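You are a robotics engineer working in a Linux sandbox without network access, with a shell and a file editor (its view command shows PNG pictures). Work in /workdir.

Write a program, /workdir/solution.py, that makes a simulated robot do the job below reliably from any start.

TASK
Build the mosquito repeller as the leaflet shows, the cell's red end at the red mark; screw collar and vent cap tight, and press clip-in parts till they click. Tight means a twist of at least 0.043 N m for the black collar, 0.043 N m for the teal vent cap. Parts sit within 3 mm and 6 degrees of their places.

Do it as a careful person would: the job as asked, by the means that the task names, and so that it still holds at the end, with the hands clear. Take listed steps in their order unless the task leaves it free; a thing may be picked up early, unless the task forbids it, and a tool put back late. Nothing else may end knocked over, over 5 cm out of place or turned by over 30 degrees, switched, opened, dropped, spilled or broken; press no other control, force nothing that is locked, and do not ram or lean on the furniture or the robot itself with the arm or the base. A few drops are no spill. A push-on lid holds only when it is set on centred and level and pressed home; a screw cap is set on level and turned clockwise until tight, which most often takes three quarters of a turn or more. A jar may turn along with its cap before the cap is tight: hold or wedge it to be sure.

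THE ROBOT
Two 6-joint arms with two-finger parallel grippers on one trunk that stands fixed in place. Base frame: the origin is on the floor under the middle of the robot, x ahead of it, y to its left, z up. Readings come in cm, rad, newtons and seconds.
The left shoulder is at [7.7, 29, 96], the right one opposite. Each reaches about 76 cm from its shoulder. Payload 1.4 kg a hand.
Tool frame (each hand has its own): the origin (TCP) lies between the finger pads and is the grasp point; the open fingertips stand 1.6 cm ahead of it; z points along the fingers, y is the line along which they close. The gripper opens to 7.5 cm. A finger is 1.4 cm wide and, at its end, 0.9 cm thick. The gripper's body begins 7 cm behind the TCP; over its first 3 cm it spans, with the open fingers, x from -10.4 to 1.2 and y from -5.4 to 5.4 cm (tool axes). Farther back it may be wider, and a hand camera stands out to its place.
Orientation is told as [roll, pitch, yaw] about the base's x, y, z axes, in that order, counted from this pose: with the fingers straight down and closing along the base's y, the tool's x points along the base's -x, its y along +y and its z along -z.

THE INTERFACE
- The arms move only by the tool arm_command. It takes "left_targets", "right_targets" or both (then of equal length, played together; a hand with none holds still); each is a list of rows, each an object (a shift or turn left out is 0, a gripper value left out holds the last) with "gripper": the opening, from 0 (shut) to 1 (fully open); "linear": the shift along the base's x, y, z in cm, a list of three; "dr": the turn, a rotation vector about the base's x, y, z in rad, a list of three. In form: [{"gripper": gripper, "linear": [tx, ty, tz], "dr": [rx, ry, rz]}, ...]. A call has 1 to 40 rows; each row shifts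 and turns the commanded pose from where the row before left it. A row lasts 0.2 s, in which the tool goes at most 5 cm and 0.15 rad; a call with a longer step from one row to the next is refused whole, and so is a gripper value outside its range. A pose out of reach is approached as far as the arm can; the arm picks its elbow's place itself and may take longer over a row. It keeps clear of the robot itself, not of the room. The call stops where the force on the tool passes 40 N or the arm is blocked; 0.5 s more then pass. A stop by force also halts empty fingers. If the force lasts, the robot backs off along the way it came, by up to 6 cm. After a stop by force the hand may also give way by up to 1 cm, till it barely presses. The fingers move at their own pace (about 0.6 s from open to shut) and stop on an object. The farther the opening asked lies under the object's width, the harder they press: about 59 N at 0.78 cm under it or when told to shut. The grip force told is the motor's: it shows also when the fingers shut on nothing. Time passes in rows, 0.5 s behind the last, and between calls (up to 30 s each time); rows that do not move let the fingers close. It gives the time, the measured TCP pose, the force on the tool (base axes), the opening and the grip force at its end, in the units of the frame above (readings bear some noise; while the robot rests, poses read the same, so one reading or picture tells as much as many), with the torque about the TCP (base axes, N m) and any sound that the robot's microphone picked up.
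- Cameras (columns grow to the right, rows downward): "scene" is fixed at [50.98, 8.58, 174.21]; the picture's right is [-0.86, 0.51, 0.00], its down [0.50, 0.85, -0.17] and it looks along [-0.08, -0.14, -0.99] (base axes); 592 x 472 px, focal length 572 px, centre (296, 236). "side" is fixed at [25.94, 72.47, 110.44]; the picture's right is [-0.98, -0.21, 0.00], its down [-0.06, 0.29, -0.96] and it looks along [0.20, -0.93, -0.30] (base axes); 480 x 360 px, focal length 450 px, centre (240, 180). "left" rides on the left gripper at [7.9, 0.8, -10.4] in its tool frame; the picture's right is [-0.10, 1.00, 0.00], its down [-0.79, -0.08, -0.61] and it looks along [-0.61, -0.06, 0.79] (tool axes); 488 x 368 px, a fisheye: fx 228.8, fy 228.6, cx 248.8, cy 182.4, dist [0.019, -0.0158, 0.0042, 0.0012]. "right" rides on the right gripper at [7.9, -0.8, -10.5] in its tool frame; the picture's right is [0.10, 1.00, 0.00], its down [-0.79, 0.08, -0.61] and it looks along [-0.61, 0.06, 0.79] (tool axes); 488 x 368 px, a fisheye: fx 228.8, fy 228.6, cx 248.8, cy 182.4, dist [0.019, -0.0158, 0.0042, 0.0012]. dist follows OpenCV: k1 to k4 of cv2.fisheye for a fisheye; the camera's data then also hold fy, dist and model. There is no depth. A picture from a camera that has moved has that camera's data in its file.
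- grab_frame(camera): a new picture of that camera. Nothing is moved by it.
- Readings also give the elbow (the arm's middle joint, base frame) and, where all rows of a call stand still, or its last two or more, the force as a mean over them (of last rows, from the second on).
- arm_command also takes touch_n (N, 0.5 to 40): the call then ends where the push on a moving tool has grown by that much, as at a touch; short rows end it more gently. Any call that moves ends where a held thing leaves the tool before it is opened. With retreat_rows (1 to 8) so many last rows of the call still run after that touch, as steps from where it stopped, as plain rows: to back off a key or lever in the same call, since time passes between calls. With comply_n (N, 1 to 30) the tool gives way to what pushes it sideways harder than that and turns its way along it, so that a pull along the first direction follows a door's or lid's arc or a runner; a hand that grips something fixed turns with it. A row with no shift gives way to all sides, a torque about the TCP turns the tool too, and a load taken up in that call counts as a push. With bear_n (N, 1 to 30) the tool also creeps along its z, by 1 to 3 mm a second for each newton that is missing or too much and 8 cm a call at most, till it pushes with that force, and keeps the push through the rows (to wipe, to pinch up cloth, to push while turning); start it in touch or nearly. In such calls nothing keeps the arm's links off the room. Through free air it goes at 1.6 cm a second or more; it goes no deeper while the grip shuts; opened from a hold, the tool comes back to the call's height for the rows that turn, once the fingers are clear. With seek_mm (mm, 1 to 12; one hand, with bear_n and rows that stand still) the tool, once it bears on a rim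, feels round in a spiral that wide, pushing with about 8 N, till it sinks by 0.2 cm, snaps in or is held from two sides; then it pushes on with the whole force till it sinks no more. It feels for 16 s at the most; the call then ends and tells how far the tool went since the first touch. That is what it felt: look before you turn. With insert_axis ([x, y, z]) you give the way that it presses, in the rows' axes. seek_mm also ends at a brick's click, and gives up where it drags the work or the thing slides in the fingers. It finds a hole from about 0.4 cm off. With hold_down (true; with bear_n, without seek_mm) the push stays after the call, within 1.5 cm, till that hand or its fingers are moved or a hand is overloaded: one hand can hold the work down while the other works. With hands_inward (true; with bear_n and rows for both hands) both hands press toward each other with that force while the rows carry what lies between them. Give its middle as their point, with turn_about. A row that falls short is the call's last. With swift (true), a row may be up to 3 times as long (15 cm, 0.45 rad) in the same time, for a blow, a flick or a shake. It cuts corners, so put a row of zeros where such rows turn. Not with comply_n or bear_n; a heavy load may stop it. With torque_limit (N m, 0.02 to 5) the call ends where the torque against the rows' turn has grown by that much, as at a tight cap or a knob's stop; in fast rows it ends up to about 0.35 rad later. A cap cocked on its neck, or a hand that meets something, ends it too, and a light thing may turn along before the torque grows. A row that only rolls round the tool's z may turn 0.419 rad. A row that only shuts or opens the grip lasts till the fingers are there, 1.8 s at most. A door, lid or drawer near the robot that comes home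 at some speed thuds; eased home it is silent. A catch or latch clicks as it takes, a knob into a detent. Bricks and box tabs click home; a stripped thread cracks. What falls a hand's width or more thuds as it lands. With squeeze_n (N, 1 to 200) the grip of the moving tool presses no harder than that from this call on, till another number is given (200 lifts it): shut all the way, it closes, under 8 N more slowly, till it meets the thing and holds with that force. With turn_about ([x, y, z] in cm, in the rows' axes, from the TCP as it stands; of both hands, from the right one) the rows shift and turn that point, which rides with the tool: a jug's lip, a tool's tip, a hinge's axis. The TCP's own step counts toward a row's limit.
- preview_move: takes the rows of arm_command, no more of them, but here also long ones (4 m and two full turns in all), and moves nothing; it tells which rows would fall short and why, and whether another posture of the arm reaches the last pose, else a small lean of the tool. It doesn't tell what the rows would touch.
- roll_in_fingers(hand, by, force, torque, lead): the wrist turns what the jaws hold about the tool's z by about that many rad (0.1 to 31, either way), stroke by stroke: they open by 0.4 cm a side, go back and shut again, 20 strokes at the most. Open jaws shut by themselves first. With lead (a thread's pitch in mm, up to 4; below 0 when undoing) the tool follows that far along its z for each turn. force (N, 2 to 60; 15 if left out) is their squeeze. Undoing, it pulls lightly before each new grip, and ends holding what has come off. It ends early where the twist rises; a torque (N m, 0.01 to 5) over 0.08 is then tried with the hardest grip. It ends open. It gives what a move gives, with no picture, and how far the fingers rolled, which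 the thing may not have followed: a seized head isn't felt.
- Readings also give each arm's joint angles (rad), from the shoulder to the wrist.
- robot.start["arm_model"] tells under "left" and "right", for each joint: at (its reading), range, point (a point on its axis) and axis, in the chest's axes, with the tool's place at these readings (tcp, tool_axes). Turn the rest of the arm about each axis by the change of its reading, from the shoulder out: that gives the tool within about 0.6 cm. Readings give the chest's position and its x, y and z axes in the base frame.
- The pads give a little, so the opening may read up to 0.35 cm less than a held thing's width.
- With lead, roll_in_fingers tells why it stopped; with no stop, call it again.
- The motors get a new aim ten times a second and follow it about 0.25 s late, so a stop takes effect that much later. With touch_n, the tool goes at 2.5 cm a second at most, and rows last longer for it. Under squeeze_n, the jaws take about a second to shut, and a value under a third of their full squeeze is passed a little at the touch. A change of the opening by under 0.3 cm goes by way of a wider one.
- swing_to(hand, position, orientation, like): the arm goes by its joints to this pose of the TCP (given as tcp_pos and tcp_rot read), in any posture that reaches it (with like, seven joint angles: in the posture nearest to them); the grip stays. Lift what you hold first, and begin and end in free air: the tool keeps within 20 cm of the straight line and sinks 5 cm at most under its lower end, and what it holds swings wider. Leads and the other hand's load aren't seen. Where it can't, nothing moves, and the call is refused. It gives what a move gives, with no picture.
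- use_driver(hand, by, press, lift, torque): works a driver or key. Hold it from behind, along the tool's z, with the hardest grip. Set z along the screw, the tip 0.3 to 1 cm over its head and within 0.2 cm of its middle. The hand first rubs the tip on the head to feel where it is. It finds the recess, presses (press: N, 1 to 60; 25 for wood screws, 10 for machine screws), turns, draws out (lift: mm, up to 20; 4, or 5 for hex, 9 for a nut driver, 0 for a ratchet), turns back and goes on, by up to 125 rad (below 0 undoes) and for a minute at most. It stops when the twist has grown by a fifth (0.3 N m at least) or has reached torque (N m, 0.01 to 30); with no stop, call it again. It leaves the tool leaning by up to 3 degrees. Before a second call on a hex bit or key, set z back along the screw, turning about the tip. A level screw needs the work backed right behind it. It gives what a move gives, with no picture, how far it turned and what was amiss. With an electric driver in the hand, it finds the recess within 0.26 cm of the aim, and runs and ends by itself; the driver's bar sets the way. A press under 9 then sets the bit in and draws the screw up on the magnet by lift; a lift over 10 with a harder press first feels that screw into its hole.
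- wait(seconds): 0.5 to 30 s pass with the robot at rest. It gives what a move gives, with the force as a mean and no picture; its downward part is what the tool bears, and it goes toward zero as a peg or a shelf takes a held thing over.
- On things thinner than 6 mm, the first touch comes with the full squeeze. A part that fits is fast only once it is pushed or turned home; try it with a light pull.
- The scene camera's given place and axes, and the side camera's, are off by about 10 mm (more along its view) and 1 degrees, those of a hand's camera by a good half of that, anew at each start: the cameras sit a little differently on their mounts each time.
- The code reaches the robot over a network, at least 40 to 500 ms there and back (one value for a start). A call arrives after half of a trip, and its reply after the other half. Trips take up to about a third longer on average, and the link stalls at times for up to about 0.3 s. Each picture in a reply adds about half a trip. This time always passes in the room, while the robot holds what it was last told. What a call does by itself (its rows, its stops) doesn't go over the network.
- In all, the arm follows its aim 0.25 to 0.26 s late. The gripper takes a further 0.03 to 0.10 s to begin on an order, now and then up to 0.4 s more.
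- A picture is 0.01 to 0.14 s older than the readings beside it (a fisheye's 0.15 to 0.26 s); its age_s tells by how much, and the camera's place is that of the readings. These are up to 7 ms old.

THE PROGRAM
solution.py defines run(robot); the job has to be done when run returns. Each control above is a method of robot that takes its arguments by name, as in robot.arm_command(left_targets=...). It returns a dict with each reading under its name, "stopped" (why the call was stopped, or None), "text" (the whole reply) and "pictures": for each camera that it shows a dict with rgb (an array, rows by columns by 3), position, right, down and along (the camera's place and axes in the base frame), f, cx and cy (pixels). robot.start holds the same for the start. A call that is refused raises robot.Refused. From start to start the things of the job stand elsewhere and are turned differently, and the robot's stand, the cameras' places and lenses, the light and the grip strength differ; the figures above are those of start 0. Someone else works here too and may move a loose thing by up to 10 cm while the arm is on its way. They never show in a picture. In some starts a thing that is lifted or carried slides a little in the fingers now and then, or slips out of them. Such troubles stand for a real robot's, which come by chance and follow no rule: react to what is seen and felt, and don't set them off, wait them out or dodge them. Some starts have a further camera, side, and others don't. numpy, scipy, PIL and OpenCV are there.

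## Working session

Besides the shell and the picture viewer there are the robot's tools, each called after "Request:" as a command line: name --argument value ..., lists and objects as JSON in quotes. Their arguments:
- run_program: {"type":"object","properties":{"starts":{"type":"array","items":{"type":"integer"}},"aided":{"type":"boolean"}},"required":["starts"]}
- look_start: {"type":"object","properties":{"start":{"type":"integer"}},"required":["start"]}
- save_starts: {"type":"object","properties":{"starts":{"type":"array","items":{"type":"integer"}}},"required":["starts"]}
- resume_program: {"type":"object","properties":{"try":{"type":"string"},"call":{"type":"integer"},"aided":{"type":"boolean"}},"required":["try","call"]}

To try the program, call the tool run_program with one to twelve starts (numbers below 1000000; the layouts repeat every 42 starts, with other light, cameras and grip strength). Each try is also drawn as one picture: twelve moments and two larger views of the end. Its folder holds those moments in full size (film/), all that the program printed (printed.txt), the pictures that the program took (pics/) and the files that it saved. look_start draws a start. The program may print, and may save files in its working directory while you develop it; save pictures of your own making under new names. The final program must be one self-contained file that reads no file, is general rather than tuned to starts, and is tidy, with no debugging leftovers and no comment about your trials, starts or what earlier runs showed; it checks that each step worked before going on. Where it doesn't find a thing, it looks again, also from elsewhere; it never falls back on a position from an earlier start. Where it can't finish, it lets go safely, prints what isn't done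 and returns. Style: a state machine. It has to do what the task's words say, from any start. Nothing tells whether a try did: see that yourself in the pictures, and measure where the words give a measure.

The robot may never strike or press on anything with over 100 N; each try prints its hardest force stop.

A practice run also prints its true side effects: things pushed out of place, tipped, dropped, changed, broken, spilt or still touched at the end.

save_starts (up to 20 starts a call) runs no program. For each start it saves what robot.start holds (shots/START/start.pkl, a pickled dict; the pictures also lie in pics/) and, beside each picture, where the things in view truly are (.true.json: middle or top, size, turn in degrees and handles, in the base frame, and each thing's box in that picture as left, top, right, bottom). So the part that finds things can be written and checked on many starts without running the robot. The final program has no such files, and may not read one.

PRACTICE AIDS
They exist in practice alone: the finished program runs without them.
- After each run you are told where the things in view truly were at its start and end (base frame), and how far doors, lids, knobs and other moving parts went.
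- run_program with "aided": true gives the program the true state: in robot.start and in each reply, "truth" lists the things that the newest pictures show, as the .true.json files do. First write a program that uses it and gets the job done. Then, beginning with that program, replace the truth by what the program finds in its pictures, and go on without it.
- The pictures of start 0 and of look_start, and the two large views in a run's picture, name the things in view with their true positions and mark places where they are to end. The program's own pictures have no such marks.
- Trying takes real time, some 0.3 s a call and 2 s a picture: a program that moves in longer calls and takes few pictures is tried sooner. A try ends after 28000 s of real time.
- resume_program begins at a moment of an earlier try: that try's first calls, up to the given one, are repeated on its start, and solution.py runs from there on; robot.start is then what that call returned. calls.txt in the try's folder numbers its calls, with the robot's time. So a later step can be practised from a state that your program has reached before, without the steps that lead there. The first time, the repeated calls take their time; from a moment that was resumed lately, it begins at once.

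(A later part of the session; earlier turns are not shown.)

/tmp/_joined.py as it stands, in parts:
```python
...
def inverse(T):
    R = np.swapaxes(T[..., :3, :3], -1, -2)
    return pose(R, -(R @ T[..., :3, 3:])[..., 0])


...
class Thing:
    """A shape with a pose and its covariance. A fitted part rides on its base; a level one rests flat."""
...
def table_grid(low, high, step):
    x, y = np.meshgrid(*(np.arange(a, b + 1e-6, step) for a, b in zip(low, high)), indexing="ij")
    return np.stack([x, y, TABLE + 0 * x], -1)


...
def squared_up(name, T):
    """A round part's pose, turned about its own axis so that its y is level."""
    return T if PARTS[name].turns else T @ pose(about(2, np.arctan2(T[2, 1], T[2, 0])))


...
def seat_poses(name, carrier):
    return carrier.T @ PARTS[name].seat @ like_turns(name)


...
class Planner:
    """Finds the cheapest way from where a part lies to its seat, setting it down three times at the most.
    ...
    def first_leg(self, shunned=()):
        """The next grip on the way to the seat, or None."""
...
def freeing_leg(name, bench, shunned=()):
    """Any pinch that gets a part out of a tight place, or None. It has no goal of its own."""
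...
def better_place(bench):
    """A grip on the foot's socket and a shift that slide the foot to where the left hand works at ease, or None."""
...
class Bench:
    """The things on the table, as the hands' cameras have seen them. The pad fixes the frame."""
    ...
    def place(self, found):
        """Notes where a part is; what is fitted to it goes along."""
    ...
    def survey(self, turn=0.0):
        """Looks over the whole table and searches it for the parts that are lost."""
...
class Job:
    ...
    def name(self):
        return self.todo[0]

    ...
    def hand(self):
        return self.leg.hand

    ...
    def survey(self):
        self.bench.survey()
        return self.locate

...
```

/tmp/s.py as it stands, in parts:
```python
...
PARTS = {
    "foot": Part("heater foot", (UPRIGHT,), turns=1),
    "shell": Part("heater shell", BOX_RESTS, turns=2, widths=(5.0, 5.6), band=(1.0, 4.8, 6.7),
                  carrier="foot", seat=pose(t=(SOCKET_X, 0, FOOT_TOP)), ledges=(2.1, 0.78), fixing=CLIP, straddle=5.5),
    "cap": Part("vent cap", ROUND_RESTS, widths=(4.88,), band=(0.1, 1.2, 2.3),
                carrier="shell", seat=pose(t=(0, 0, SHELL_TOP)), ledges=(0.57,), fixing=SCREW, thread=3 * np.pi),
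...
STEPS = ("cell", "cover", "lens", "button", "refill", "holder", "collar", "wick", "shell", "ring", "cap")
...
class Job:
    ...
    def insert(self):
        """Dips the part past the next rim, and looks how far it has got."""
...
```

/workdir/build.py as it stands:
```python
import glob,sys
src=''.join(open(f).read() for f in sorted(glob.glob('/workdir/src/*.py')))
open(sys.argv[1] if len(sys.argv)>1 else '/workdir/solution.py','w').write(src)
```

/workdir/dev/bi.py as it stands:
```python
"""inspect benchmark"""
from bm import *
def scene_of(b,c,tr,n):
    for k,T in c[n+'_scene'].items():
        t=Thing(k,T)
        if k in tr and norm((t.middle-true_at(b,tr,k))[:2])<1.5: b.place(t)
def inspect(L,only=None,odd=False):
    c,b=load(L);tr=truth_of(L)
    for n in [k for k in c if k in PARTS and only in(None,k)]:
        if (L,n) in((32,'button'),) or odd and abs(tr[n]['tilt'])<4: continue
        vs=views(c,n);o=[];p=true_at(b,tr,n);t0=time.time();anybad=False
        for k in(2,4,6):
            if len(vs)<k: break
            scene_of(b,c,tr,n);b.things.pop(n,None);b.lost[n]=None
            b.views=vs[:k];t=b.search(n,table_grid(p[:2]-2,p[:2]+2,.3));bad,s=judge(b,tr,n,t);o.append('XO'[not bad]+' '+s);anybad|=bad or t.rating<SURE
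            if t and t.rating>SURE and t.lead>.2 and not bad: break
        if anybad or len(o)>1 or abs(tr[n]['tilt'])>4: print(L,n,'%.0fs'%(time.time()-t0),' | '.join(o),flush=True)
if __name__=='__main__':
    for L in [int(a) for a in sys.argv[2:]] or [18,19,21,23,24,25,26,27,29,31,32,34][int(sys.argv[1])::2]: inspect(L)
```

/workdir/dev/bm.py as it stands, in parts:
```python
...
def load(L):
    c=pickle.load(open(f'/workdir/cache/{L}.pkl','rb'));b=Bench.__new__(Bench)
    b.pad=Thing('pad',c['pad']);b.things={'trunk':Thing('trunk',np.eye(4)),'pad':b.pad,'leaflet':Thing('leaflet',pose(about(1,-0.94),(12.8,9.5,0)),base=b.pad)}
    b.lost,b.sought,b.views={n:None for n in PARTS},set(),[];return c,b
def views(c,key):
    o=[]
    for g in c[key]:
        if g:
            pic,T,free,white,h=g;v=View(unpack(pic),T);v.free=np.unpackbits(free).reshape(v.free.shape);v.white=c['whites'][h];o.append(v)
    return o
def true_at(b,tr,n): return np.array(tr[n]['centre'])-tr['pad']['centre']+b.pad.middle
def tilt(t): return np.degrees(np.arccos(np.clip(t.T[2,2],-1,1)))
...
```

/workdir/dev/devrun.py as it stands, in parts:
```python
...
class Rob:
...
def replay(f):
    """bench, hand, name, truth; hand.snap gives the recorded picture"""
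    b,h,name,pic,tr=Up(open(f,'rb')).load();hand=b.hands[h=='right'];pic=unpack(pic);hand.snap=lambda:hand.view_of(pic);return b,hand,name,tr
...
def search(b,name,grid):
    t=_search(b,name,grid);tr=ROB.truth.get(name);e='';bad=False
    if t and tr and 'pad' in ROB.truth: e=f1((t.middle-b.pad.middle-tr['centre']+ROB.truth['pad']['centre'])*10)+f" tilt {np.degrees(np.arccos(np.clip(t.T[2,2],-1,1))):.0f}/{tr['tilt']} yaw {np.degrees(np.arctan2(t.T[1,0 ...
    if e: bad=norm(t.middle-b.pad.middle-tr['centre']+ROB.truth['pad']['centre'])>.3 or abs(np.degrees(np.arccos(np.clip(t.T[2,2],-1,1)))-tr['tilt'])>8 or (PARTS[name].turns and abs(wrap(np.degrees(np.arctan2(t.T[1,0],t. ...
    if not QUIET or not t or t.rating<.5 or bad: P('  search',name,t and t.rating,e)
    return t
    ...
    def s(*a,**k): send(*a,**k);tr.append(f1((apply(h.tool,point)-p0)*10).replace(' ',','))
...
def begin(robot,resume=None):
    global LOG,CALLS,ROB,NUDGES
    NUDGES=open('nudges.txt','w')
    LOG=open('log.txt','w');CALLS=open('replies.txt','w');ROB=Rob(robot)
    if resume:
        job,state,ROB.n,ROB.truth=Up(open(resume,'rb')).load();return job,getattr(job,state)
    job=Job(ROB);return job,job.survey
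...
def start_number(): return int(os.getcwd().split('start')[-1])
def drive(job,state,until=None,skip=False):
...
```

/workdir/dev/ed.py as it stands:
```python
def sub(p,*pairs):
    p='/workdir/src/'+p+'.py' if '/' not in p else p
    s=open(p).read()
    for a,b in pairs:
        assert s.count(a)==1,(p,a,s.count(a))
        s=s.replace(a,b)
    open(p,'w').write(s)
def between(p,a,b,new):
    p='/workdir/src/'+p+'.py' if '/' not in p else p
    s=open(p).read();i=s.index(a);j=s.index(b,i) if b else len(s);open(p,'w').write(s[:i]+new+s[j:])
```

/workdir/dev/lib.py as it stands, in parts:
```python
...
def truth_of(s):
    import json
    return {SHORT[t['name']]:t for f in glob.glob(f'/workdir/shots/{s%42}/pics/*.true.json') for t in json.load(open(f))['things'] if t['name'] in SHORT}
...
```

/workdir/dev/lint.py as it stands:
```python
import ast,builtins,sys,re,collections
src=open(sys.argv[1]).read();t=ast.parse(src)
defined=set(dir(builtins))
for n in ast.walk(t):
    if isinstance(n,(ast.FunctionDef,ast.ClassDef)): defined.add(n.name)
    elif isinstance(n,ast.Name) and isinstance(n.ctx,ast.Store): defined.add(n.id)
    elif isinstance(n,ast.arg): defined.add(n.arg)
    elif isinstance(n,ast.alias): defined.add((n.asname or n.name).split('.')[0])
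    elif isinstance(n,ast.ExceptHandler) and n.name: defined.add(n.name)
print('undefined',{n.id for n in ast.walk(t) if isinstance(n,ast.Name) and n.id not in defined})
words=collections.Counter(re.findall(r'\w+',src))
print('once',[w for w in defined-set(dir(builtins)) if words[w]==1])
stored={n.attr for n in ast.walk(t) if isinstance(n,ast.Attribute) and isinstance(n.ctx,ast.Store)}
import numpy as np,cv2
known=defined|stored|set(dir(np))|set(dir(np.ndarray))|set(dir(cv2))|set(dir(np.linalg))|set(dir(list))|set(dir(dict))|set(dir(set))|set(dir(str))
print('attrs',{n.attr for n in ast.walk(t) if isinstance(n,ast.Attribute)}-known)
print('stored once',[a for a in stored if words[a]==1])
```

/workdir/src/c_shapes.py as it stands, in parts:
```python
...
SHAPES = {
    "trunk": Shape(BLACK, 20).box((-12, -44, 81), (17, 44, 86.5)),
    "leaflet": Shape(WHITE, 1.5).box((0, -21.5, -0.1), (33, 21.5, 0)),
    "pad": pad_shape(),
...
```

```bash
cd /workdir/dev; export OMP_NUM_THREADS=1; cat > _e.py <<'E'
from ed import *
sub('c_shapes',('.box((-12, -44, 81), (17, 44, 86.5)),','.box((-12, -44, 81), (17, 44, 86.5))\n    .box((1.5, -34.5, 86), (13.2, -23.5, 115)).box((1.5, 23.5, 86), (13.2, 34.5, 115)),'))
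E
python3 _e.py; cat > bp.py <<'E'
"""plans for odd parts"""
from bi import *
import devrun as D
Bench.search=D._search
def world(L):
    f=f'/workdir/cache/w{L}.pk'
    if not os.path.exists(f):
        c,b,tr=survey(L)
        for n in PARTS:
            if n in c and abs(tr[n]['tilt'])>4 and len(views(c,n))>1: p=true_at(b,tr,n);b.views=views(c,n)[:4];b.search(n,table_grid(p[:2]-2,p[:2]+2,.3))
        pickle.dump({n:(t.T,t.level,t.snug) for n,t in b.things.items() if n in PARTS},open(f,'wb'))
    c,b=load(L)
    for n,(T,level,snug) in pickle.load(open(f,'rb')).items(): b.place(Thing(n,T,level=level));b.things[n].snug=snug
    b.lost={}
    run=next(r for r in sorted(glob.glob('/workdir/runs/0[34]*'),reverse=True) if int(r.split('start')[1])%42==L and len(glob.glob(r+'/K*'))>7 and r[14:17] in('037','038','041'))
    b.hands=D.replay(sorted(glob.glob(run+'/K*'))[7])[0].hands;return b,truth_of(L)
def plans(L,only=None):
    b,tr=world(L);out=[]
    for k in range(2):
        leg=better_place(b)
        if leg: b.things['foot'].T=leg.goals
    for n in STEPS:
        odd=abs(tr[n]['tilt']-90*(n=='cell'))>4;o=[];t0=time.time()
        if n not in b.things: out.append(n+' LOST');continue
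        for k in range(6 if odd or only else 0):
            t=b.things[n];kind='';leg=Planner(n,b).first_leg()
            if not leg: leg=Planner(n,b,bold=True).first_leg();kind='BOLD '
            if not leg: leg=freeing_leg(n,b);kind='FREE '
            if not leg: o.append('NONE');break
            tool=squared_up(n,t.T)@leg.grip
            o.append(f'{kind}t{tilt(t):.0f} {leg.hand.name[0]} {np.degrees(np.arccos(min(1,-tool[2,2]))):.0f}/{np.degrees(np.arcsin(tool[2,1])):.0f} c{leg.cost:.1f}')
            if leg.final or leg.goals is None: break
            b.place(Thing(n,leg.goals[0],level=True))
        if o and (odd or len(o)>1 or o[0][0]!='t'): out.append(n+': '+' > '.join(o))
        carrier=b.things[PARTS[n].carrier];base=carrier.base or carrier
        b.place(Thing(n,inverse(base.T)@seat_poses(n,carrier)[0],base=base))
    print('P',L,'; '.join(out),flush=True)
if __name__=='__main__':
    for L in [int(a) for a in sys.argv[2:]] or [2,3,4,5,6,7,8,9,11,13,14,15,18,19,21,23,24,25,26,27,29,31,32,34][int(sys.argv[1])::2]: plans(L)
E
(python3 bp.py 0 > /tmp/a.txt 2>&1 & python3 bp.py 1 > /tmp/b.txt 2>&1; wait); cat /tmp/a.txt /tmp/b.txt | grep -v '^[0-9]* [0-9]*s $' | sort -k2n
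```

```text
P 2 holder: FREE t90 l 0/-0 c0.2; cap: t22 l 22/-0 c0.6
P 3 lens: t66 r 26/0 c6.4 > t0 l 0/0 c1.1
P 4 cap: t23 l 23/-0 c0.6
P 5 cover: t33 r 33/-33 c9.1 > t0 l 0/0 c1.6; refill: t90 l 40/-0 c6.5 > t0 l 0/0 c0.3; collar: t90 r 30/-0 c6.4 > t0 l 0/0 c0.3
P 6 cap: t28 l 28/10 c0.9
P 7 cover: t13 r 13/-8 c4.6 > t0 l 0/0 c0.8
P 8 lens: t180 r 50/-0 c16.7 > t90 r 40/-0 c8.1 > t0 l 0/0 c1.1
P 9 button: FREE t180 l 0/-0 c0.4; ring: t30 l 30/-17 c1.6; cap: t24 l 24/-22 c1.3
P 11 button: FREE t66 l 0/-0 c0.6
P 13 refill: t90 l 20/-0 c12.1 > t90 r 40/-0 c6.1 > t0 l 0/0 c0.3
P 14 holder: t90 l 40/-0 c8.0 > t0 l 0/0 c1.4
P 15 lens: t180 r 40/-0 c18.6 > t90 r 50/0 c8.3 > t0 l 0/0 c1.1; button: t90 l 0/-0 c12.6 > t90 l 30/-0 c7.6 > t0 l 0/0 c1.1; refill: t90 l 40/-0 c6.4 > t0 l 0/0 c0.3
P 18 holder: t67 l 27/0 c6.6 > t0 l 0/0 c1.4
P 19 ring: FREE t90 l 10/-0 c0.3
P 21 collar: t90 r 0/0 c11.0 > t90 r 40/-0 c6.1 > t0 l 0/0 c0.3
34 23s cover r1.14 lead0.23 d0.0 t26/42
P 23 shell: t22 l 22/17 c1.4
P 24 cover: FREE t180 r 0/0 c0.2; cap: t24 l 24/-17 c1.0
P 25 lens: t9 l 7/-6 c2.4; shell: t91 r 57/-30 c7.7 > t0 l 0/0 c0.3
2 26s holder r0.60 lead0.03 d0.2 t90/68
P 26 ring: FREE t90 r 0/0 c0.1
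P 27 cover: t34 r 35/34 c9.9 > t0 l 0/0 c1.9
26 28s lens r0.65 lead0.04 d0.1 t180/0
P 29 cover: t6 r 4/0 c3.7
P 31 lens: BOLD t180 l 25/0 c17.7 > t90 r 30/-0 c8.2 > t0 l 0/0 c1.1
P 32 lens: t90 r 50/-0 c9.0 > t0 l 0/0 c1.1; button LOST; collar: t90 r 40/-0 c10.7 > t0 r 0/0 c3.6 > t0 l 0/0 c0.3; cap: t30 l 30/-0 c1.4
P 34 cover: FREE t26 r 11/-11 c1.3
8 38s lens r0.78 lead0.10 d0.1 t180/5
18 41s cover r0.64 lead0.02 d0.4 t26/0
25 42s lens r0.44 lead0.01 d0.1 t66/7
```

```bash
cd /workdir/dev; export OMP_NUM_THREADS=1; cat > stub_odd.py <<'E'
import sys
sys.path.insert(0,'/workdir/dev')
import devrun as D
from devrun import *
D.QUIET=True;D.LIMIT=1100
class Todo(list):
    def __contains__(s,n): return list.__contains__(s,n) or n=='refill' and len(s)==s.first
def run(robot):
    lib.MOST_TROUBLES=5
    tr=truth_of(start_number());want={n for n in STEPS if abs(tr[n]['tilt']-90*(n=='cell'))>4}
    if want&{'holder','collar'} and len(want)<3: want|={'holder','collar','wick'}
    want|={PARTS[n].carrier for n in want}
    job,state=begin(robot);job.todo=Todo(n for n in STEPS if n in want);job.todo.first=len(job.todo);drive(job,state,skip=True)
E
cp stub_odd.py ../solution.py; cd ..; python3 build.py /tmp/s.py; python3 dev/lint.py /tmp/s.py; cat dev/smoke.py | head -30; cat dev/sm.py
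```

```text
undefined set()
once []
attrs {'as_euler', 'grab_frame', 'from_matrix', 'default_rng', 'arm_command', 'setter', 'integers', 'as_rotvec', 'permutation', 'from_euler', 'swing_to', 'Refused', 'wait', 'as_matrix', 'from_rotvec'}
stored once []
"""runs states from a checkpoint on an ideal fake robot with a frozen picture: smoke.py RUN ckN state[,state..] [name]"""
import sys,os;sys.path.insert(0,'/workdir/dev')
from devrun import *
import devrun as D
class Ideal:
    Refused=KeyboardInterrupt
    def __init__(s,pic): s.pic=pic;s.start={};s.say=''
    def rep(s):
        r={'stopped':None,'text':s.say,'clock':0}
        for h in s.hands:
            T=s.T[h.name];u=h.chain.solve(T)[0];rd=np.zeros(7);rd[Chain.REAL]=u*h.chain.sign+Chain.ZERO
            r.update({h.name+'_joint angles':rd,h.name+'_tcp_pos':T[:3,3],h.name+'_tcp_rot':Rotation.from_matrix(T[:3,:3]@DOWN).as_euler('xyz'),h.name+'_gripper_width':s.w[h.name],h.name+'_ft_torque':[0,0,.2]})
        return r
    def arm_command(s,**a):
        for h in s.hands:
            for row in a.get(h.name+'_targets',[]):
                s.T[h.name]=nudged(s.T[h.name],np.r_[row['linear'],row['dr']])
                if 'gripper' in row: s.w[h.name]=row['gripper']*7.5 or s.job.leg.width-.05
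        return s.rep()
    def wait(s,**a): return s.rep()
    swing_to=wait
    def grab_frame(s,camera): return {**s.rep(),'pictures':{camera:s.pic}}
def load(run,n):
    os.makedirs('/tmp/smoke',exist_ok=True);os.chdir('/tmp/smoke');d=f'/workdir/runs/{run}/'
    k=max(f for f in glob.glob(d+'K*.pkl') if int(f[-8:-4])<=n);D.ROB=None;pic=unpack(Up(open(k,'rb')).load()[3])
    r=Ideal(pic);job,state=begin(r,d+f'ck{n:04d}.pkl');D.LOG=sys.stdout;r.job=job;r.hands=job.bench.hands
    r.T={h.name:h.commanded for h in r.hands};r.w={h.name:h.width for h in r.hands};return job,state,r
if __name__=='__main__':
    for st in sys.argv[3].split(','):
        job,state,r=load(sys.argv[1],int(sys.argv[2]))
"""one line a part: sm.py RUNNO [starts]"""
import sys,glob,re
r=sys.argv[1]
for d in sorted(glob.glob(f'/workdir/runs/{r}_start*'),key=lambda d:int(d.split('start')[-1])):
    s=d.split('start')[-1]
    if sys.argv[2:] and s not in sys.argv[2:]: continue
    out=[];cur=None;toks=[]
    def flush():
        t=[]
        for x in toks:
            if t and t[-1][0]==x: t[-1][1]+=1
            else: t.append([x,1])
        line=' '.join(x+(f'*{n}' if n>1 else '') for x,n in t)
        line=re.sub(r'(?:P C(?:\*\d)? ){3,}',lambda m:f'(P C)*{m.group(0).count("P")} ',line)
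        if line: out.append(line)
        toks.clear()
    for l in open(d+'/log.txt'):
        w=l.split()
        if not w: continue
        if w[0]=='PICK':
            if w[2]!=cur: flush();cur=w[2];toks.append(f'{cur}{w[1]}:')
            toks.append(w[3][0]+{'final':'F','stop':'s','free':'free'}[w[4]]+(w[5][5:] if int(w[5][5:])>25 else ''))
        elif w[0] in('CAUGHT','PRESS','RELEASE','SCREW','PRESS_HOME','PUT_ASIDE','SLIDE_FOOT','GRIP_AGAIN'): toks.append({'CAUGHT':'C','PRESS':'P','RELEASE':'R','PRESS_HOME':'H','PUT_ASIDE':'aside'}.get(w[0],w[0].lower()))
        elif w[0] in('SURVEY','RECOVER','twists','seen') : pass
        elif w[0]=='rub': toks[-1]+=('~' if w[1]=='0' else '^')
        elif w[0]=='FINISH': toks.append('FINISH'+w[1])
        elif w[0]=='search': toks.append('?'+w[1])
        elif 'NOLOC' in l: toks.append('noloc')
        elif w[0]=='!!':
            toks.append('+'+l.split('heard:')[1].strip().replace(' ','') if 'heard:' in l else '!'+' '.join(w[1:6]))
        else: toks.append('<'+l.strip().replace('the ','')[:60]+'>')
    flush();print('==',s,f'L{int(s)%42}');print(' | '.join(out))
```

Request:
run_program --starts '[716,719,723,725,729,733,737,738,739,745,746,748]' --aided true

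```text
start 716: the program ran to its end; ended at 1109 s after 492 calls; force stops 0; side effects: none; picture: runs/042_start716/film.png
truly, at the start (base frame, cm): weighted heater foot middle [41.9, 23.6, 76.6], turned -66.0 degrees; green heater cell middle [44.8, -18.5, 77.1], turned -90.0 degrees; amber refill middle [46.0, -5.7, 79.1], turned -90.0 degrees; beige wick middle [46.0, -12.0, 79.4], turned -90.0 degrees; teal cell cover middle [33.3, -18.5, 76.8], turned -90.0 degrees; white wick holder middle [26.1, 0.1, 75.8], turned 94.0 degrees; black collar middle [32.8, -25.1, 76.1], turned 96.0 degrees; white heater shell middle [46.8, 1.4, 80.1], turned -124.0 degrees; brown heating ring middle [30.4, 23.9, 76.1], turned -168.0 degrees; teal vent cap middle [35.0, 8.5, 77.1], turned 0.0 degrees; orange button cap middle [30.1, 18.6, 75.8], turned 86.0 degrees; green lamp lens middle [38.2, -28.5, 75.8], turned 55.0 degrees; grey parts pad middle [38.8, -7.5, 75.7], turned -90.0 degrees; mosquito repeller leaflet middle [61.5, 2.0, 88.3], turned -90.0 degrees
truly, at the end (base frame, cm): weighted heater foot middle [41.9, 23.6, 76.6], turned -66.0 degrees; green heater cell middle [44.8, -18.5, 77.1], turned -90.0 degrees; amber refill middle [40.5, 26.8, 79.7], turned -65.0 degrees; beige wick middle [40.5, 26.8, 81.6], turned -47.0 degrees; teal cell cover middle [33.3, -18.5, 76.8], turned -90.0 degrees; white wick holder middle [40.5, 26.8, 82.5], turned 88.0 degrees; black collar middle [40.5, 26.8, 82.4], turned -94.0 degrees; white heater shell middle [40.4, 26.8, 81.1], turned 114.0 degrees; brown heating ring middle [30.4, 23.9, 76.1], turned -168.0 degrees; teal vent cap middle [40.4, 26.8, 85.4], turned -92.0 degrees; orange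 button cap middle [30.1, 18.6, 75.8], turned 86.0 degrees; green lamp lens middle [38.2, -28.5, 75.8], turned 55.0 degrees; mosquito repeller leaflet middle [61.5, 2.0, 88.3], turned -90.0 degrees; grey parts pad middle [38.8, -7.5, 75.7], turned -90.0 degrees; cap of the body lotion tube middle [73.7, 0.5, 76.7], turned -91.0 degrees

start 719: the program ran to its end; ended at 731 s after 317 calls; force stops 0; side effects: none; picture: runs/042_start719/film.png
truly, at the start (base frame, cm): weighted heater foot middle [41.3, 23.0, 76.6], turned -173.0 degrees; green heater cell middle [49.8, -18.5, 77.1], turned -90.0 degrees; amber refill middle [44.7, 13.3, 76.5], turned -1.0 degrees; beige wick middle [51.0, -12.0, 79.4], turned -90.0 degrees; teal cell cover middle [32.4, -20.5, 76.1], turned 17.0 degrees; white wick holder middle [36.3, 2.3, 76.5], turned -90.0 degrees; black collar middle [52.4, -25.0, 76.3], turned -178.0 degrees; white heater shell middle [52.1, 10.2, 78.7], turned -167.0 degrees; brown heating ring middle [43.8, -5.7, 77.1], turned -90.0 degrees; teal vent cap middle [33.2, -5.1, 77.6], turned -121.0 degrees; orange button cap middle [36.6, 10.8, 75.8], turned -87.0 degrees; green lamp lens middle [37.5, -27.7, 75.8], turned -171.0 degrees; grey parts pad middle [43.8, -7.5, 75.7], turned -90.0 degrees; mosquito repeller leaflet middle [66.5, 2.0, 88.3], turned -90.0 degrees
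truly, at the end (base frame, cm): weighted heater foot middle [41.4, 23.0, 76.6], turned -173.0 degrees; green heater cell middle [49.8, -18.5, 77.1], turned -90.0 degrees; amber refill middle [44.9, 23.4, 79.7], turned -174.0 degrees; beige wick middle [51.0, -12.0, 79.4], turned -90.0 degrees; teal cell cover middle [39.2, 22.7, 77.9], turned 7.0 degrees; white wick holder middle [36.3, 2.3, 76.5], turned -90.0 degrees; black collar middle [44.9, 23.4, 82.4], turned -9.0 degrees; white heater shell middle [52.1, 10.2, 78.7], turned -167.0 degrees; brown heating ring middle [43.8, -5.7, 77.1], turned -90.0 degrees; teal vent cap middle [33.2, -5.1, 77.6], turned -121.0 degrees; orange button cap middle [36.6, 10.8, 75.8], turned -87.0 degrees; green lamp lens middle [37.5, -27.7, 75.8], turned -171.0 degrees; grey parts pad middle [43.8, -7.5, 75.7], turned -90.0 degrees

start 723: the program ran to its end; ended at 1127 s after 578 calls; force stops 0; side effects: none; picture: runs/042_start723/film.png
truly, at the start (base frame, cm): weighted heater foot middle [37.1, 27.6, 76.6], turned 157.0 degrees; green heater cell middle [49.8, -13.5, 77.1], turned -90.0 degrees; amber refill middle [49.7, 26.9, 77.7], turned -17.0 degrees; beige wick middle [51.0, -7.0, 79.4], turned -90.0 degrees; teal cell cover middle [38.3, -13.5, 76.8], turned -90.0 degrees; white wick holder middle [52.5, 18.7, 75.7], turned 158.0 degrees; black collar middle [36.1, -20.7, 76.1], turned 172.0 degrees; white heater shell middle [49.6, 3.7, 80.1], turned -156.0 degrees; brown heating ring middle [35.0, 13.4, 76.3], turned -149.0 degrees; teal vent cap middle [42.9, 13.3, 77.1], turned -30.0 degrees; orange button cap middle [49.1, 15.3, 75.8], turned -21.0 degrees; green lamp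 lens middle [39.2, -24.7, 75.8], turned 120.0 degrees; grey parts pad middle [43.8, -2.5, 75.7], turned -90.0 degrees; mosquito repeller leaflet middle [66.5, 7.0, 88.3], turned -90.0 degrees
truly, at the end (base frame, cm): weighted heater foot middle [37.1, 27.6, 76.6], turned 157.0 degrees; green heater cell middle [49.8, -13.5, 77.1], turned -90.0 degrees; amber refill middle [49.4, 27.7, 77.7], turned -19.0 degrees; beige wick middle [51.0, -7.0, 79.4], turned -90.0 degrees; teal cell cover middle [38.3, -13.5, 76.8], turned -90.0 degrees; white wick holder middle [52.5, 18.7, 75.7], turned 158.0 degrees; black collar middle [36.1, -20.7, 76.1], turned 172.0 degrees; white heater shell middle [40.4, 26.1, 81.1], turned -22.0 degrees; brown heating ring middle [40.4, 26.1, 84.9], turned -23.0 degrees; teal vent cap middle [42.9, 13.3, 77.1], turned -30.0 degrees; orange button cap middle [32.5, 31.7, 77.6], turned -146.0 degrees; green lamp lens middle [39.2, -24.7, 75.8], turned 120.0 degrees; grey parts pad middle [43.8, -2.5, 75.7], turned -90.0 degrees; mosquito repeller leaflet middle [66.5, 7.0, 88.3], turned -90.0 degrees

start 725: the program ran to its end; ended at 276 s after 117 calls; force stops 0; side effects: none; picture: runs/042_start725/film.png
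truly, at the start (base frame, cm): weighted heater foot middle [42.5, 18.4, 76.6], turned -100.0 degrees; green heater cell middle [44.8, -18.5, 77.1], turned -90.0 degrees; amber refill middle [28.2, 4.8, 79.1], turned -44.0 degrees; beige wick middle [46.0, -12.0, 79.4], turned -90.0 degrees; teal cell cover middle [42.1, -27.5, 75.9], turned 114.0 degrees; white wick holder middle [28.8, 13.3, 75.7], turned 178.0 degrees; black collar middle [30.4, -26.3, 76.1], turned 33.0 degrees; white heater shell middle [30.3, 19.6, 78.7], turned -24.0 degrees; brown heating ring middle [38.8, -5.7, 77.1], turned -90.0 degrees; teal vent cap middle [36.0, 5.2, 77.6], turned 88.0 degrees; orange button cap middle [40.9, 9.1, 75.8], turned -5.0 degrees; green lamp lens middle [34.9, -26.0, 75.8], turned -175.0 degrees; grey parts pad middle [38.8, -7.5, 75.7], turned -90.0 degrees; mosquito repeller leaflet middle [61.5, 2.0, 88.3], turned -90.0 degrees
truly, at the end (base frame, cm): weighted heater foot middle [42.5, 18.4, 76.6], turned -100.0 degrees; green heater cell middle [44.8, -18.5, 77.1], turned -90.0 degrees; amber refill middle [28.2, 4.8, 79.1], turned -44.0 degrees; beige wick middle [46.0, -12.0, 79.4], turned -90.0 degrees; teal cell cover middle [42.1, -27.5, 75.9], turned 114.0 degrees; white wick holder middle [28.8, 13.3, 75.7], turned 178.0 degrees; black collar middle [30.4, -26.3, 76.1], turned 33.0 degrees; white heater shell middle [30.3, 19.6, 78.7], turned -24.0 degrees; brown heating ring middle [38.8, -5.7, 77.1], turned -90.0 degrees; teal vent cap middle [36.0, 5.2, 77.6], turned 88.0 degrees; orange button cap middle [39.5, 13.0, 77.6], turned -15.0 degrees; green lamp lens middle [34.9, -26.0, 75.8], turned -175.0 degrees; grey parts pad middle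 [38.8, -7.5, 75.7], turned -90.0 degrees

start 729: the program ran to its end; ended at 1028 s after 462 calls; force stops 0; side effects: none; picture: runs/042_start729/film.png
truly, at the start (base frame, cm): weighted heater foot middle [48.6, 23.9, 76.6], turned 2.0 degrees; green heater cell middle [54.8, -18.5, 77.1], turned -90.0 degrees; amber refill middle [46.6, 12.3, 76.5], turned -155.0 degrees; beige wick middle [56.0, -12.0, 79.4], turned -90.0 degrees; teal cell cover middle [43.3, -18.5, 76.8], turned -90.0 degrees; white wick holder middle [41.3, 2.3, 76.5], turned -90.0 degrees; black collar middle [41.4, -27.4, 76.1], turned 126.0 degrees; white heater shell middle [57.1, -4.1, 80.1], turned 66.0 degrees; brown heating ring middle [48.8, -5.7, 77.1], turned -90.0 degrees; teal vent cap middle [38.5, -5.8, 77.6], turned 141.0 degrees; orange button cap middle [42.0, 9.4, 75.9], turned 3.0 degrees; green lamp lens middle [41.5, -25.0, 75.8], turned -149.0 degrees; grey parts pad middle [48.8, -7.5, 75.7], turned -90.0 degrees; mosquito repeller leaflet middle [71.5, 2.0, 88.3], turned -90.0 degrees
truly, at the end (base frame, cm): weighted heater foot middle [43.9, 24.0, 76.6], turned 2.0 degrees; green heater cell middle [54.8, -18.4, 77.1], turned -90.0 degrees; amber refill middle [40.3, 23.8, 79.7], turned -178.0 degrees; beige wick middle [55.9, -11.9, 79.4], turned -90.0 degrees; teal cell cover middle [43.3, -18.5, 76.8], turned -90.0 degrees; white wick holder middle [41.2, 2.3, 76.5], turned -86.0 degrees; black collar middle [41.4, -27.4, 76.1], turned 126.0 degrees; white heater shell middle [57.0, -4.0, 80.1], turned 66.0 degrees; brown heating ring middle [48.7, -5.7, 77.1], turned -90.0 degrees; teal vent cap middle [38.5, -5.8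, 77.6], turned 140.0 degrees; orange button cap middle [49.7, 22.2, 77.6], turned -79.0 degrees; green lamp lens middle [49.6, 26.2, 77.6], turned 130.0 degrees

start 733: the program ran to its end; ended at 281 s after 104 calls; force stops 0; side effects: none; picture: runs/042_start733/film.png
truly, at the start (base frame, cm): weighted heater foot middle [33.3, 14.6, 76.6], turned -133.0 degrees; green heater cell middle [39.8, -23.5, 77.1], turned -90.0 degrees; amber refill middle [39.1, -11.0, 79.1], turned 135.0 degrees; beige wick middle [41.0, -17.0, 79.4], turned -90.0 degrees; teal cell cover middle [26.7, -32.2, 75.9], turned -96.0 degrees; white wick holder middle [26.3, -2.7, 76.5], turned -90.0 degrees; black collar middle [33.9, -26.5, 77.5], turned -93.0 degrees; white heater shell middle [41.0, -2.7, 80.1], turned -90.0 degrees; brown heating ring middle [20.4, -9.8, 76.4], turned -93.0 degrees; teal vent cap middle [32.2, -8.6, 77.6], turned 92.0 degrees; orange button cap middle [26.3, -10.7, 76.6], turned -90.0 degrees; green lamp lens middle [36.2, -35.1, 75.8], turned 160.0 degrees; grey parts pad middle [33.8, -12.5, 75.7], turned -90.0 degrees; mosquito repeller leaflet middle [56.5, -3.0, 88.3], turned -90.0 degrees
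truly, at the end (base frame, cm): weighted heater foot middle [33.3, 14.6, 76.6], turned -133.0 degrees; green heater cell middle [39.8, -23.5, 77.1], turned -90.0 degrees; amber refill middle [39.1, -11.0, 79.1], turned 135.0 degrees; beige wick middle [41.0, -17.0, 79.4], turned -90.0 degrees; teal cell cover middle [26.7, -32.2, 75.9], turned -96.0 degrees; white wick holder middle [26.3, -2.7, 76.5], turned -90.0 degrees; black collar middle [33.9, -26.5, 77.5], turned -93.0 degrees; white heater shell middle [35.7, 17.2, 81.1], turned 47.0 degrees; brown heating ring middle [20.4, -9.8, 76.4], turned -93.0 degrees; teal vent cap middle [32.2, -8.6, 77.6], turned 92.0 degrees; orange button cap middle [26.3, -10.7, 76.6], turned -90.0 degrees; green lamp lens middle [36.2, -35.1, 75.8], turned 160.0 degrees; grey parts pad middle [33.8, -12.5, 75.7], turned -90.0 degrees

start 737: the program ran to its end; ended at 239 s after 113 calls; force stops 0; side effects: none; picture: runs/042_start737/film.png
truly, at the start (base frame, cm): weighted heater foot middle [44.0, 10.0, 76.6], turned -90.0 degrees; green heater cell middle [49.8, -28.5, 77.1], turned -90.0 degrees; amber refill middle [51.0, -15.7, 79.1], turned -90.0 degrees; beige wick middle [51.0, -22.0, 79.4], turned -90.0 degrees; teal cell cover middle [51.6, -41.2, 75.9], turned 80.0 degrees; white wick holder middle [43.7, -0.6, 75.7], turned -119.0 degrees; black collar middle [41.9, -34.5, 76.1], turned -70.0 degrees; white heater shell middle [51.6, -1.6, 79.8], turned 35.0 degrees; brown heating ring middle [53.2, 10.2, 76.1], turned 134.0 degrees; teal vent cap middle [34.0, 1.4, 76.2], turned 103.0 degrees; orange button cap middle [35.6, 13.3, 75.8], turned 129.0 degrees; green lamp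 lens middle [32.1, -35.7, 75.8], turned -64.0 degrees; grey parts pad middle [43.8, -17.5, 75.7], turned -90.0 degrees
truly, at the end (base frame, cm): weighted heater foot middle [42.8, 19.4, 76.6], turned -90.0 degrees; green heater cell middle [49.8, -28.5, 77.1], turned -90.0 degrees; amber refill middle [51.0, -15.7, 79.1], turned -90.0 degrees; beige wick middle [51.0, -22.0, 79.4], turned -90.0 degrees; teal cell cover middle [51.6, -41.2, 75.9], turned 80.0 degrees; white wick holder middle [43.7, -0.6, 75.7], turned -119.0 degrees; black collar middle [41.9, -34.5, 76.1], turned -70.0 degrees; white heater shell middle [42.8, 23.0, 81.1], turned 89.0 degrees; brown heating ring middle [53.2, 10.2, 76.1], turned 134.0 degrees; teal vent cap middle [34.0, 1.4, 76.2], turned 103.0 degrees; orange button cap middle [35.6, 13.3, 75.8], turned 129.0 degrees; green lamp lens middle [32.1, -35.7, 75.8], turned -64.0 degrees; grey parts pad middle [43.8, -17.5, 75.7], turned -90.0 degrees

start 738: the program ran to its end; ended at 1119 s after 524 calls; force stops 0; side effects: mh shell is still touched; picture: runs/042_start738/film.png
truly, at the start (base frame, cm): weighted heater foot middle [44.0, 20.0, 76.6], turned -90.0 degrees; green heater cell middle [49.8, -18.5, 77.1], turned -90.0 degrees; amber refill middle [53.3, 17.3, 77.7], turned 179.0 degrees; beige wick middle [51.0, -12.0, 79.4], turned -90.0 degrees; teal cell cover middle [33.0, -25.9, 75.9], turned -88.0 degrees; white wick holder middle [33.2, 8.1, 75.7], turned -64.0 degrees; black collar middle [38.8, -26.9, 76.1], turned 82.0 degrees; white heater shell middle [33.7, 17.0, 78.7], turned -148.0 degrees; brown heating ring middle [43.8, -5.7, 77.1], turned -90.0 degrees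; teal vent cap middle [44.1, 8.4, 77.1], turned -118.0 degrees; orange button cap middle [36.3, -5.7, 76.6], turned -90.0 degrees; green lamp lens middle [49.3, -27.2, 75.8], turned 161.0 degrees; grey parts pad middle [43.8, -7.5, 75.7], turned -90.0 degrees; mosquito repeller leaflet middle [66.5, 2.0, 88.3], turned -90.0 degrees
truly, at the end (base frame, cm): weighted heater foot middle [44.0, 20.0, 76.6], turned -90.0 degrees; green heater cell middle [49.8, -18.5, 77.1], turned -90.0 degrees; amber refill middle [53.3, 17.3, 77.7], turned 179.0 degrees; beige wick middle [51.0, -12.0, 79.4], turned -90.0 degrees; teal cell cover middle [39.8, 1.5, 77.3], turned -154.0 degrees; white wick holder middle [33.2, 8.1, 75.7], turned -64.0 degrees; black collar middle [39.1, -26.9, 76.1], turned 84.0 degrees; white heater shell middle [44.3, 23.6, 82.4], turned -90.0 degrees; brown heating ring middle [43.8, -5.7, 77.1], turned -90.0 degrees; teal vent cap middle [44.1, 8.4, 77.1], turned -118.0 degrees; orange button cap middle [36.3, -5.7, 76.6], turned -90.0 degrees; green lamp lens middle [49.3, -27.2, 75.8], turned 161.0 degrees; mosquito repeller leaflet middle [66.5, 2.0, 88.3], turned -90.0 degrees; grey parts pad middle [43.8, -7.5, 75.7], turned -90.0 degrees

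start 739: the program ran to its end; ended at 360 s after 175 calls; force stops 0; side effects: none; picture: runs/042_start739/film.png
truly, at the start (base frame, cm): weighted heater foot middle [51.9, 21.4, 76.6], turned -98.0 degrees; green heater cell middle [54.8, -18.5, 77.1], turned -90.0 degrees; amber refill middle [41.7, -0.3, 79.1], turned -91.0 degrees; beige wick middle [56.0, -12.0, 79.4], turned -90.0 degrees; teal cell cover middle [43.8, -30.6, 75.9], turned 69.0 degrees; white wick holder middle [37.9, 17.4, 75.7], turned 77.0 degrees; black collar middle [51.5, -10.3, 77.5], turned 158.0 degrees; white heater shell middle [59.4, 12.2, 78.7], turned -180.0 degrees; brown heating ring middle [46.9, 8.7, 76.1], turned -62.0 degrees; teal vent cap middle [52.3, -0.5, 77.6], turned 161.0 degrees; orange button cap middle [41.6, 17.6, 75.8], turned -105.0 degrees; green lamp lens middle [37.1, -16.9, 76.5], turned -134.0 degrees; grey parts pad middle [48.8, -7.5, 75.7], turned -90.0 degrees; mosquito repeller leaflet middle [71.5, 2.0, 88.3], turned -90.0 degrees
truly, at the end (base frame, cm): weighted heater foot middle [45.7, 29.9, 76.6], turned -99.0 degrees; green heater cell middle [54.8, -18.5, 77.1], turned -90.0 degrees; amber refill middle [41.7, -0.3, 79.1], turned -91.0 degrees; beige wick middle [56.0, -12.0, 79.4], turned -90.0 degrees; teal cell cover middle [43.8, -30.6, 75.9], turned 69.0 degrees; white wick holder middle [37.9, 17.4, 75.7], turned 77.0 degrees; black collar middle [51.5, -10.3, 77.5], turned 158.0 degrees; white heater shell middle [46.3, 33.4, 81.1], turned -99.0 degrees; brown heating ring middle [46.9, 8.7, 76.1], turned -62.0 degrees; teal vent cap middle [52.3, -0.5, 77.6], turned 161.0 degrees; orange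 button cap middle [41.6, 17.6, 75.8], turned -105.0 degrees; green lamp lens middle [46.8, 23.8, 77.6], turned 140.0 degrees

start 745: the program ran to its end; ended at 151 s after 56 calls; force stops 0; side effects: none; picture: runs/042_start745/film.png
truly, at the start (base frame, cm): weighted heater foot middle [34.5, 25.3, 76.6], turned -99.0 degrees; green heater cell middle [39.8, -13.5, 77.1], turned -90.0 degrees; amber refill middle [42.7, 11.9, 79.1], turned -138.0 degrees; beige wick middle [41.0, -7.0, 79.4], turned -90.0 degrees; teal cell cover middle [36.0, -23.9, 75.9], turned -155.0 degrees; white wick holder middle [43.5, 23.3, 75.7], turned -123.0 degrees; black collar middle [29.2, -19.6, 76.1], turned -64.0 degrees; white heater shell middle [25.2, 10.8, 80.1], turned -18.0 degrees; brown heating ring middle [23.7, 25.6, 76.1], turned -135.0 degrees; teal vent cap middle [35.3, 3.2, 77.6], turned -157.0 degrees; orange button cap middle [24.3, 17.6, 75.8], turned -76.0 degrees; green lamp lens middle [18.7, -14.8, 75.8], turned 167.0 degrees; grey parts pad middle [33.8, -2.5, 75.7], turned -90.0 degrees; mosquito repeller leaflet middle [56.5, 7.0, 88.3], turned -90.0 degrees; white carton of cotton pads middle [71.8, 27.2, 76.2], turned -91.0 degrees
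truly, at the end (base frame, cm): weighted heater foot middle [34.5, 25.3, 76.6], turned -99.0 degrees; green heater cell middle [39.8, -13.5, 77.1], turned -90.0 degrees; amber refill middle [42.7, 11.9, 79.1], turned -138.0 degrees; beige wick middle [41.0, -7.0, 79.4], turned -90.0 degrees; teal cell cover middle [36.0, -23.9, 75.9], turned -155.0 degrees; white wick holder middle [43.5, 23.3, 75.7], turned -123.0 degrees; black collar middle [29.2, -19.6, 76.1], turned -64.0 degrees; white heater shell middle [25.2, 10.8, 80.1], turned -18.0 degrees; brown heating ring middle [23.7, 25.6, 76.1], turned -135.0 degrees; teal vent cap middle [35.3, 3.2, 77.6], turned -157.0 degrees; orange button cap middle [24.3, 17.6, 75.8], turned -76.0 degrees; green lamp lens middle [18.7, -14.8, 75.8], turned 167.0 degrees

start 746: the program ran to its end; ended at 1105 s after 450 calls; force stops 0; side effects: none; picture: runs/042_start746/film.png
truly, at the start (base frame, cm): weighted heater foot middle [46.5, 6.4, 76.6], turned 70.0 degrees; green heater cell middle [54.8, -33.5, 77.1], turned -90.0 degrees; amber refill middle [58.7, -5.1, 77.7], turned -95.0 degrees; beige wick middle [56.0, -27.0, 79.4], turned -90.0 degrees; teal cell cover middle [41.8, -45.2, 75.9], turned 37.0 degrees; white wick holder middle [53.7, -5.5, 75.7], turned 35.0 degrees; black collar middle [34.4, -25.7, 76.3], turned -77.0 degrees; white heater shell middle [55.7, -18.9, 80.1], turned 113.0 degrees; brown heating ring middle [48.8, -20.7, 77.1], turned -90.0 degrees; teal vent cap middle [36.7, -19.3, 77.3], turned 132.0 degrees; orange button cap middle [44.4, -3.6, 75.8], turned 128.0 degrees; green lamp lens middle [35.7, -34.9, 75.6], turned 89.0 degrees; grey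 parts pad middle [48.8, -22.5, 75.7], turned -90.0 degrees
truly, at the end (base frame, cm): weighted heater foot middle [42.7, 13.0, 76.6], turned 70.0 degrees; green heater cell middle [54.8, -33.5, 77.1], turned -90.0 degrees; amber refill middle [41.4, 9.6, 79.7], turned 69.0 degrees; beige wick middle [56.0, -27.0, 79.4], turned -90.0 degrees; teal cell cover middle [41.8, -45.2, 75.9], turned 37.0 degrees; white wick holder middle [53.7, -5.5, 75.7], turned 35.0 degrees; black collar middle [41.4, 9.6, 82.4], turned 109.0 degrees; white heater shell middle [55.7, -18.9, 80.1], turned 113.0 degrees; brown heating ring middle [48.8, -20.7, 77.1], turned -90.0 degrees; teal vent cap middle [36.7, -19.4, 77.3], turned 131.0 degrees; orange button cap middle [46.6, 17.7, 77.6], turned -57.0 degrees; green lamp lens middle [42.9, 19.1, 77.6], turned 155.0 degrees; grey parts pad middle [48.8, -22.5, 75.7], turned -90.0 degrees; mosquito repeller leaflet middle [71.5, -13.0, 88.3], turned -90.0 degrees

start 748: the program ran to its end; ended at 129 s after 47 calls; force stops 0; side effects: none; picture: runs/042_start748/film.png
truly, at the start (base frame, cm): weighted heater foot middle [27.3, 19.3, 76.6], turned -150.0 degrees; green heater cell middle [39.8, -18.5, 77.1], turned -90.0 degrees; amber refill middle [41.0, -5.7, 79.1], turned -90.0 degrees; beige wick middle [41.0, -12.0, 79.4], turned -90.0 degrees; teal cell cover middle [21.9, -24.8, 76.2], turned -178.0 degrees; white wick holder middle [26.3, 2.3, 76.5], turned -90.0 degrees; black collar middle [31.6, -10.4, 77.5], turned 44.0 degrees; white heater shell middle [41.0, 2.3, 80.1], turned -90.0 degrees; brown heating ring middle [42.7, 12.5, 76.1], turned -116.0 degrees; teal vent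 cap middle [33.3, 2.3, 77.6], turned -90.0 degrees; orange button cap middle [26.3, -5.7, 76.6], turned -90.0 degrees; green lamp lens middle [34.2, -27.8, 75.8], turned -11.0 degrees; grey parts pad middle [33.8, -7.5, 75.7], turned -90.0 degrees; mosquito repeller leaflet middle [56.5, 2.0, 88.3], turned -90.0 degrees
truly, at the end (base frame, cm): weighted heater foot middle [27.3, 19.3, 76.6], turned -150.0 degrees; green heater cell middle [39.8, -18.5, 77.1], turned -90.0 degrees; amber refill middle [41.0, -5.7, 79.1], turned -90.0 degrees; beige wick middle [41.0, -12.0, 79.4], turned -90.0 degrees; teal cell cover middle [21.9, -24.8, 76.2], turned -178.0 degrees; white wick holder middle [26.3, 2.3, 76.5], turned -90.0 degrees; black collar middle [31.6, -10.4, 77.5], turned 44.0 degrees; white heater shell middle [41.0, 2.3, 80.1], turned -90.0 degrees; brown heating ring middle [42.7, 12.5, 76.1], turned -116.0 degrees; teal vent cap middle [33.3, 2.3, 77.6], turned -90.0 degrees; orange button cap middle [26.3, -5.7, 76.6], turned -90.0 degrees; green lamp lens middle [34.2, -27.8, 75.8], turned -11.0 degrees; grey parts pad middle [33.8, -7.5, 75.7], turned -90.0 degrees
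```

```bash
cd /workdir; python3 dev/sm.py 042
```

```text
== 716 L2
refill#33: lF R | holder#78: ls rs30 lF P +snap R | collar#172: rs lF screw R | wick#294: lF30 C C^ R | shell#368: lF P +snap R | cap#422: lF +pop screw R H +snap FINISH#492 <LIMIT>
== 719 L5
cover#39: rs34 lF +snap R | refill#101: ls lF C^ R | collar#195: rs30 lF screw R FINISH#316
== 723 L9
button#32: lfree aside <no longer in its place: heater shell> aside rs30 lF46 P +snap R | shell#138: lF P +snap R ?ring*2 | ring#200: lF32 C~*14 C <heating ring does not find its way in> aside lF <no longer in its place: refill> lF C +pop~ +snap R H*2 +snap,pop H <LIMIT>
== 725 L11
?button | button#32: ls rs30 lF P +snap R FINISH#116
== 729 L15
?refill*2 noloc ?refill*2 slide_foot | lens#72: ls45 ?lens <lamp lens is not where it was> ls40 rs36 lF P +snap R | button#211: ls ls30 ls50 lF P +snap R ?refill noloc ?refill*2 | refill#399: ls40 lF R FINISH#461
== 733 L19
shell#33: lF +snap R <there is no free way for right hand> | ring#84: lfree <no longer in its place: heating ring> <there is no free way for right hand>*3 FINISH#103 <Not done: heating ring>
== 737 L23
slide_foot | shell#52: lF C~ +snap R FINISH#112
== 738 L24
cover#33: rfree aside rfree aside lfree aside lfree aside lfree aside lfree aside lfree aside lfree aside lfree aside lfree aside lfree aside lfree aside lfree aside lfree aside lfree aside lfree aside lfree aside <SKIP cover> | shell#489: lF <LIMIT>
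== 739 L25
?lens slide_foot | lens#59: lF +snap R | shell#99: ls57 lF P +snap R FINISH#174
== 745 L31
<there is no free way for right hand>*3 ?lens <lamp lens is not where it was> <there is no free way for right hand> FINISH#55 <Not done: lamp lens>
== 746 L32
slide_foot | lens#53: rs40 lF +snap R | button#117: rs40*2 lF P +snap R | refill#233: rs40 <there is no free way for right hand>*3 lF R | collar#333: rs40 lF screw R <LIMIT>
== 748 L34
<there is no free way for right hand>*5 FINISH#46 <Not done: cell cover>
```

```bash
cd /workdir/dev; export OMP_NUM_THREADS=1; cat ../runs/042_start733/log.txt | tail -15; cat ../runs/042_start748/log.txt ../runs/042_start745/log.txt; grep -A8 "PICK #233" ../runs/042_start746/log.txt; sed -n '/PICK #200/,$p' ../runs/042_start723/log.txt | grep -v "^  rub" | cut -c1-130 | awk 'NR<8||NR>14'; grep "^  rub" ../runs/042_start723/log.txt | head -3
```

```text
   !!  heard: snap
RELEASE #69 [0.1 -1.1 -0.1] r1.4/0.9 err [0.3 1.0 -0.9] t1 -3.61 0.06 z2.4-9.9 t1 y-180
there is no free way for the right hand
RECOVER #76
PICK #84 ring left free tilt=0 0.18
no longer in its place: heating ring
RECOVER #88
there is no free way for the right hand
RECOVER #91
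there is no free way for the right hand
RECOVER #96
there is no free way for the right hand
RECOVER #101
FINISH #103
Not done: heating ring
SURVEY #0
there is no free way for the right hand
RECOVER #30
there is no free way for the right hand
RECOVER #32
there is no free way for the right hand
RECOVER #34
there is no free way for the right hand
RECOVER #39
there is no free way for the right hand
RECOVER #44
FINISH #46
Not done: cell cover
SURVEY #0
there is no free way for the right hand
RECOVER #30
there is no free way for the right hand
RECOVER #35
there is no free way for the right hand
RECOVER #40
  search lens 0.10 [-0.3 -0.3 -0.0] tilt 180/180 yaw 178/167.0
the lamp lens is not where it was
RECOVER #48
there is no free way for the right hand
RECOVER #53
FINISH #55
Not done: lamp lens
PICK #233 refill right stop tilt=40 5.57
there is no free way for the right hand
RECOVER #256
there is no free way for the right hand
RECOVER #258
there is no free way for the right hand
RECOVER #260
PICK #270 refill left final tilt=0 0.31
RELEASE #304 [-0.7 1.1 0.2] r1.1/0.8 err [0.7 0.0 -0.1] t0 -3.64 0.06 z2.0-7.5 t1 y0
PICK #200 ring left final tilt=32 1.38
CAUGHT #238 [0.1 0.2 5.9] r0.9/0.9 err [1.2 0.4 2.1] t2 -3.68 -0.04 z9.1-11.4 t2 y175
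CAUGHT #252 [-0.5 0.4 5.3] r0.9/0.8 err [0.6 0.5 0.5] t3 -3.72 0.05 z9.2-11.5 t2 y175
CAUGHT #266 [0.3 -0.8 4.4] r0.9/0.8 err [-0.1 0.1 -0.4] t4 -3.58 -0.00 z9.2-11.5 t2 y175
CAUGHT #281 [0.8 0.9 4.4] r0.9/0.8 err [-1.0 -0.0 -0.5] t4 -3.48 0.26 z9.2-11.5 t3 y175
CAUGHT #296 [0.9 -0.4 4.0] r0.9/0.8 err [-0.6 0.5 -0.8] t4 -3.53 0.13 z9.2-11.5 t3 y175
CAUGHT #311 [-0.2 -0.3 3.8] r0.9/0.7 err [-0.9 0.9 -1.0] t5 -3.66 0.18 z9.2-11.5 t3 y175
CAUGHT #428 [-0.4 1.5 5.3] r0.8/0.8 err [-1.5 0.4 -0.6] t5 -3.65 0.41 z9.3-11.7 t4 y175
CAUGHT #442 [1.2 0.8 4.3] r0.8/0.7 err [-2.1 -0.1 -1.6] t5 -3.43 0.39 z9.3-11.7 t4 y175
the heating ring does not find its way in
RECOVER #442
PUT_ASIDE #444
PICK #458 ring left final tilt=17 1.17
no longer in its place: refill
RECOVER #461
PICK #475 ring left final tilt=17 1.18
CAUGHT #520 [-0.8 0.1 5.7] r1.0/0.7 err [1.5 0.5 0.9] t2 -3.75 0.14 z9.2-11.6 t3 y178
   !!  heard: pop
   !!  heard: snap
RELEASE #535 [1.8 0.2 4.3] r1.0/0.7 err [0.5 -0.2 -0.5] t3 -3.49 0.04 z9.2-11.6 t4 y177
PRESS_HOME #538
PRESS_HOME #552
   !!  heard: snap, pop
PRESS_HOME #564
LIMIT
  rub 0 8 [1.0,-0.0,-0.4] [-0.8,0.6,-0.4] [0.7,-0.1,-0.6] [-0.3,1.2,-0.6] [-0.9,-0.2,-0.6] [1.0,0.9,-0.8] [-1.7,0.1,-0.4] [0.7,-0.1,-0.5]
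  rub 0 8 [1.6,-0.0,-0.5] [-0.2,0.3,-0.2] [1.2,-0.8,-0.4] [-0.2,0.4,-0.3] [-0.4,-1.0,-0.3] [1.2,-0.0,-0.8] [-1.2,-0.1,-0.4] [1.4,-1.3,-0.5]
  rub 0 8 [0.9,0.1,-0.6] [-0.8,0.4,-0.6] [0.9,-0.5,-0.8] [-0.2,0.6,-0.8] [-0.7,-0.8,-0.5] [1.1,0.2,-1.0] [-1.4,-0.2,-0.6] [2.0,-1.6,-0.8]
```

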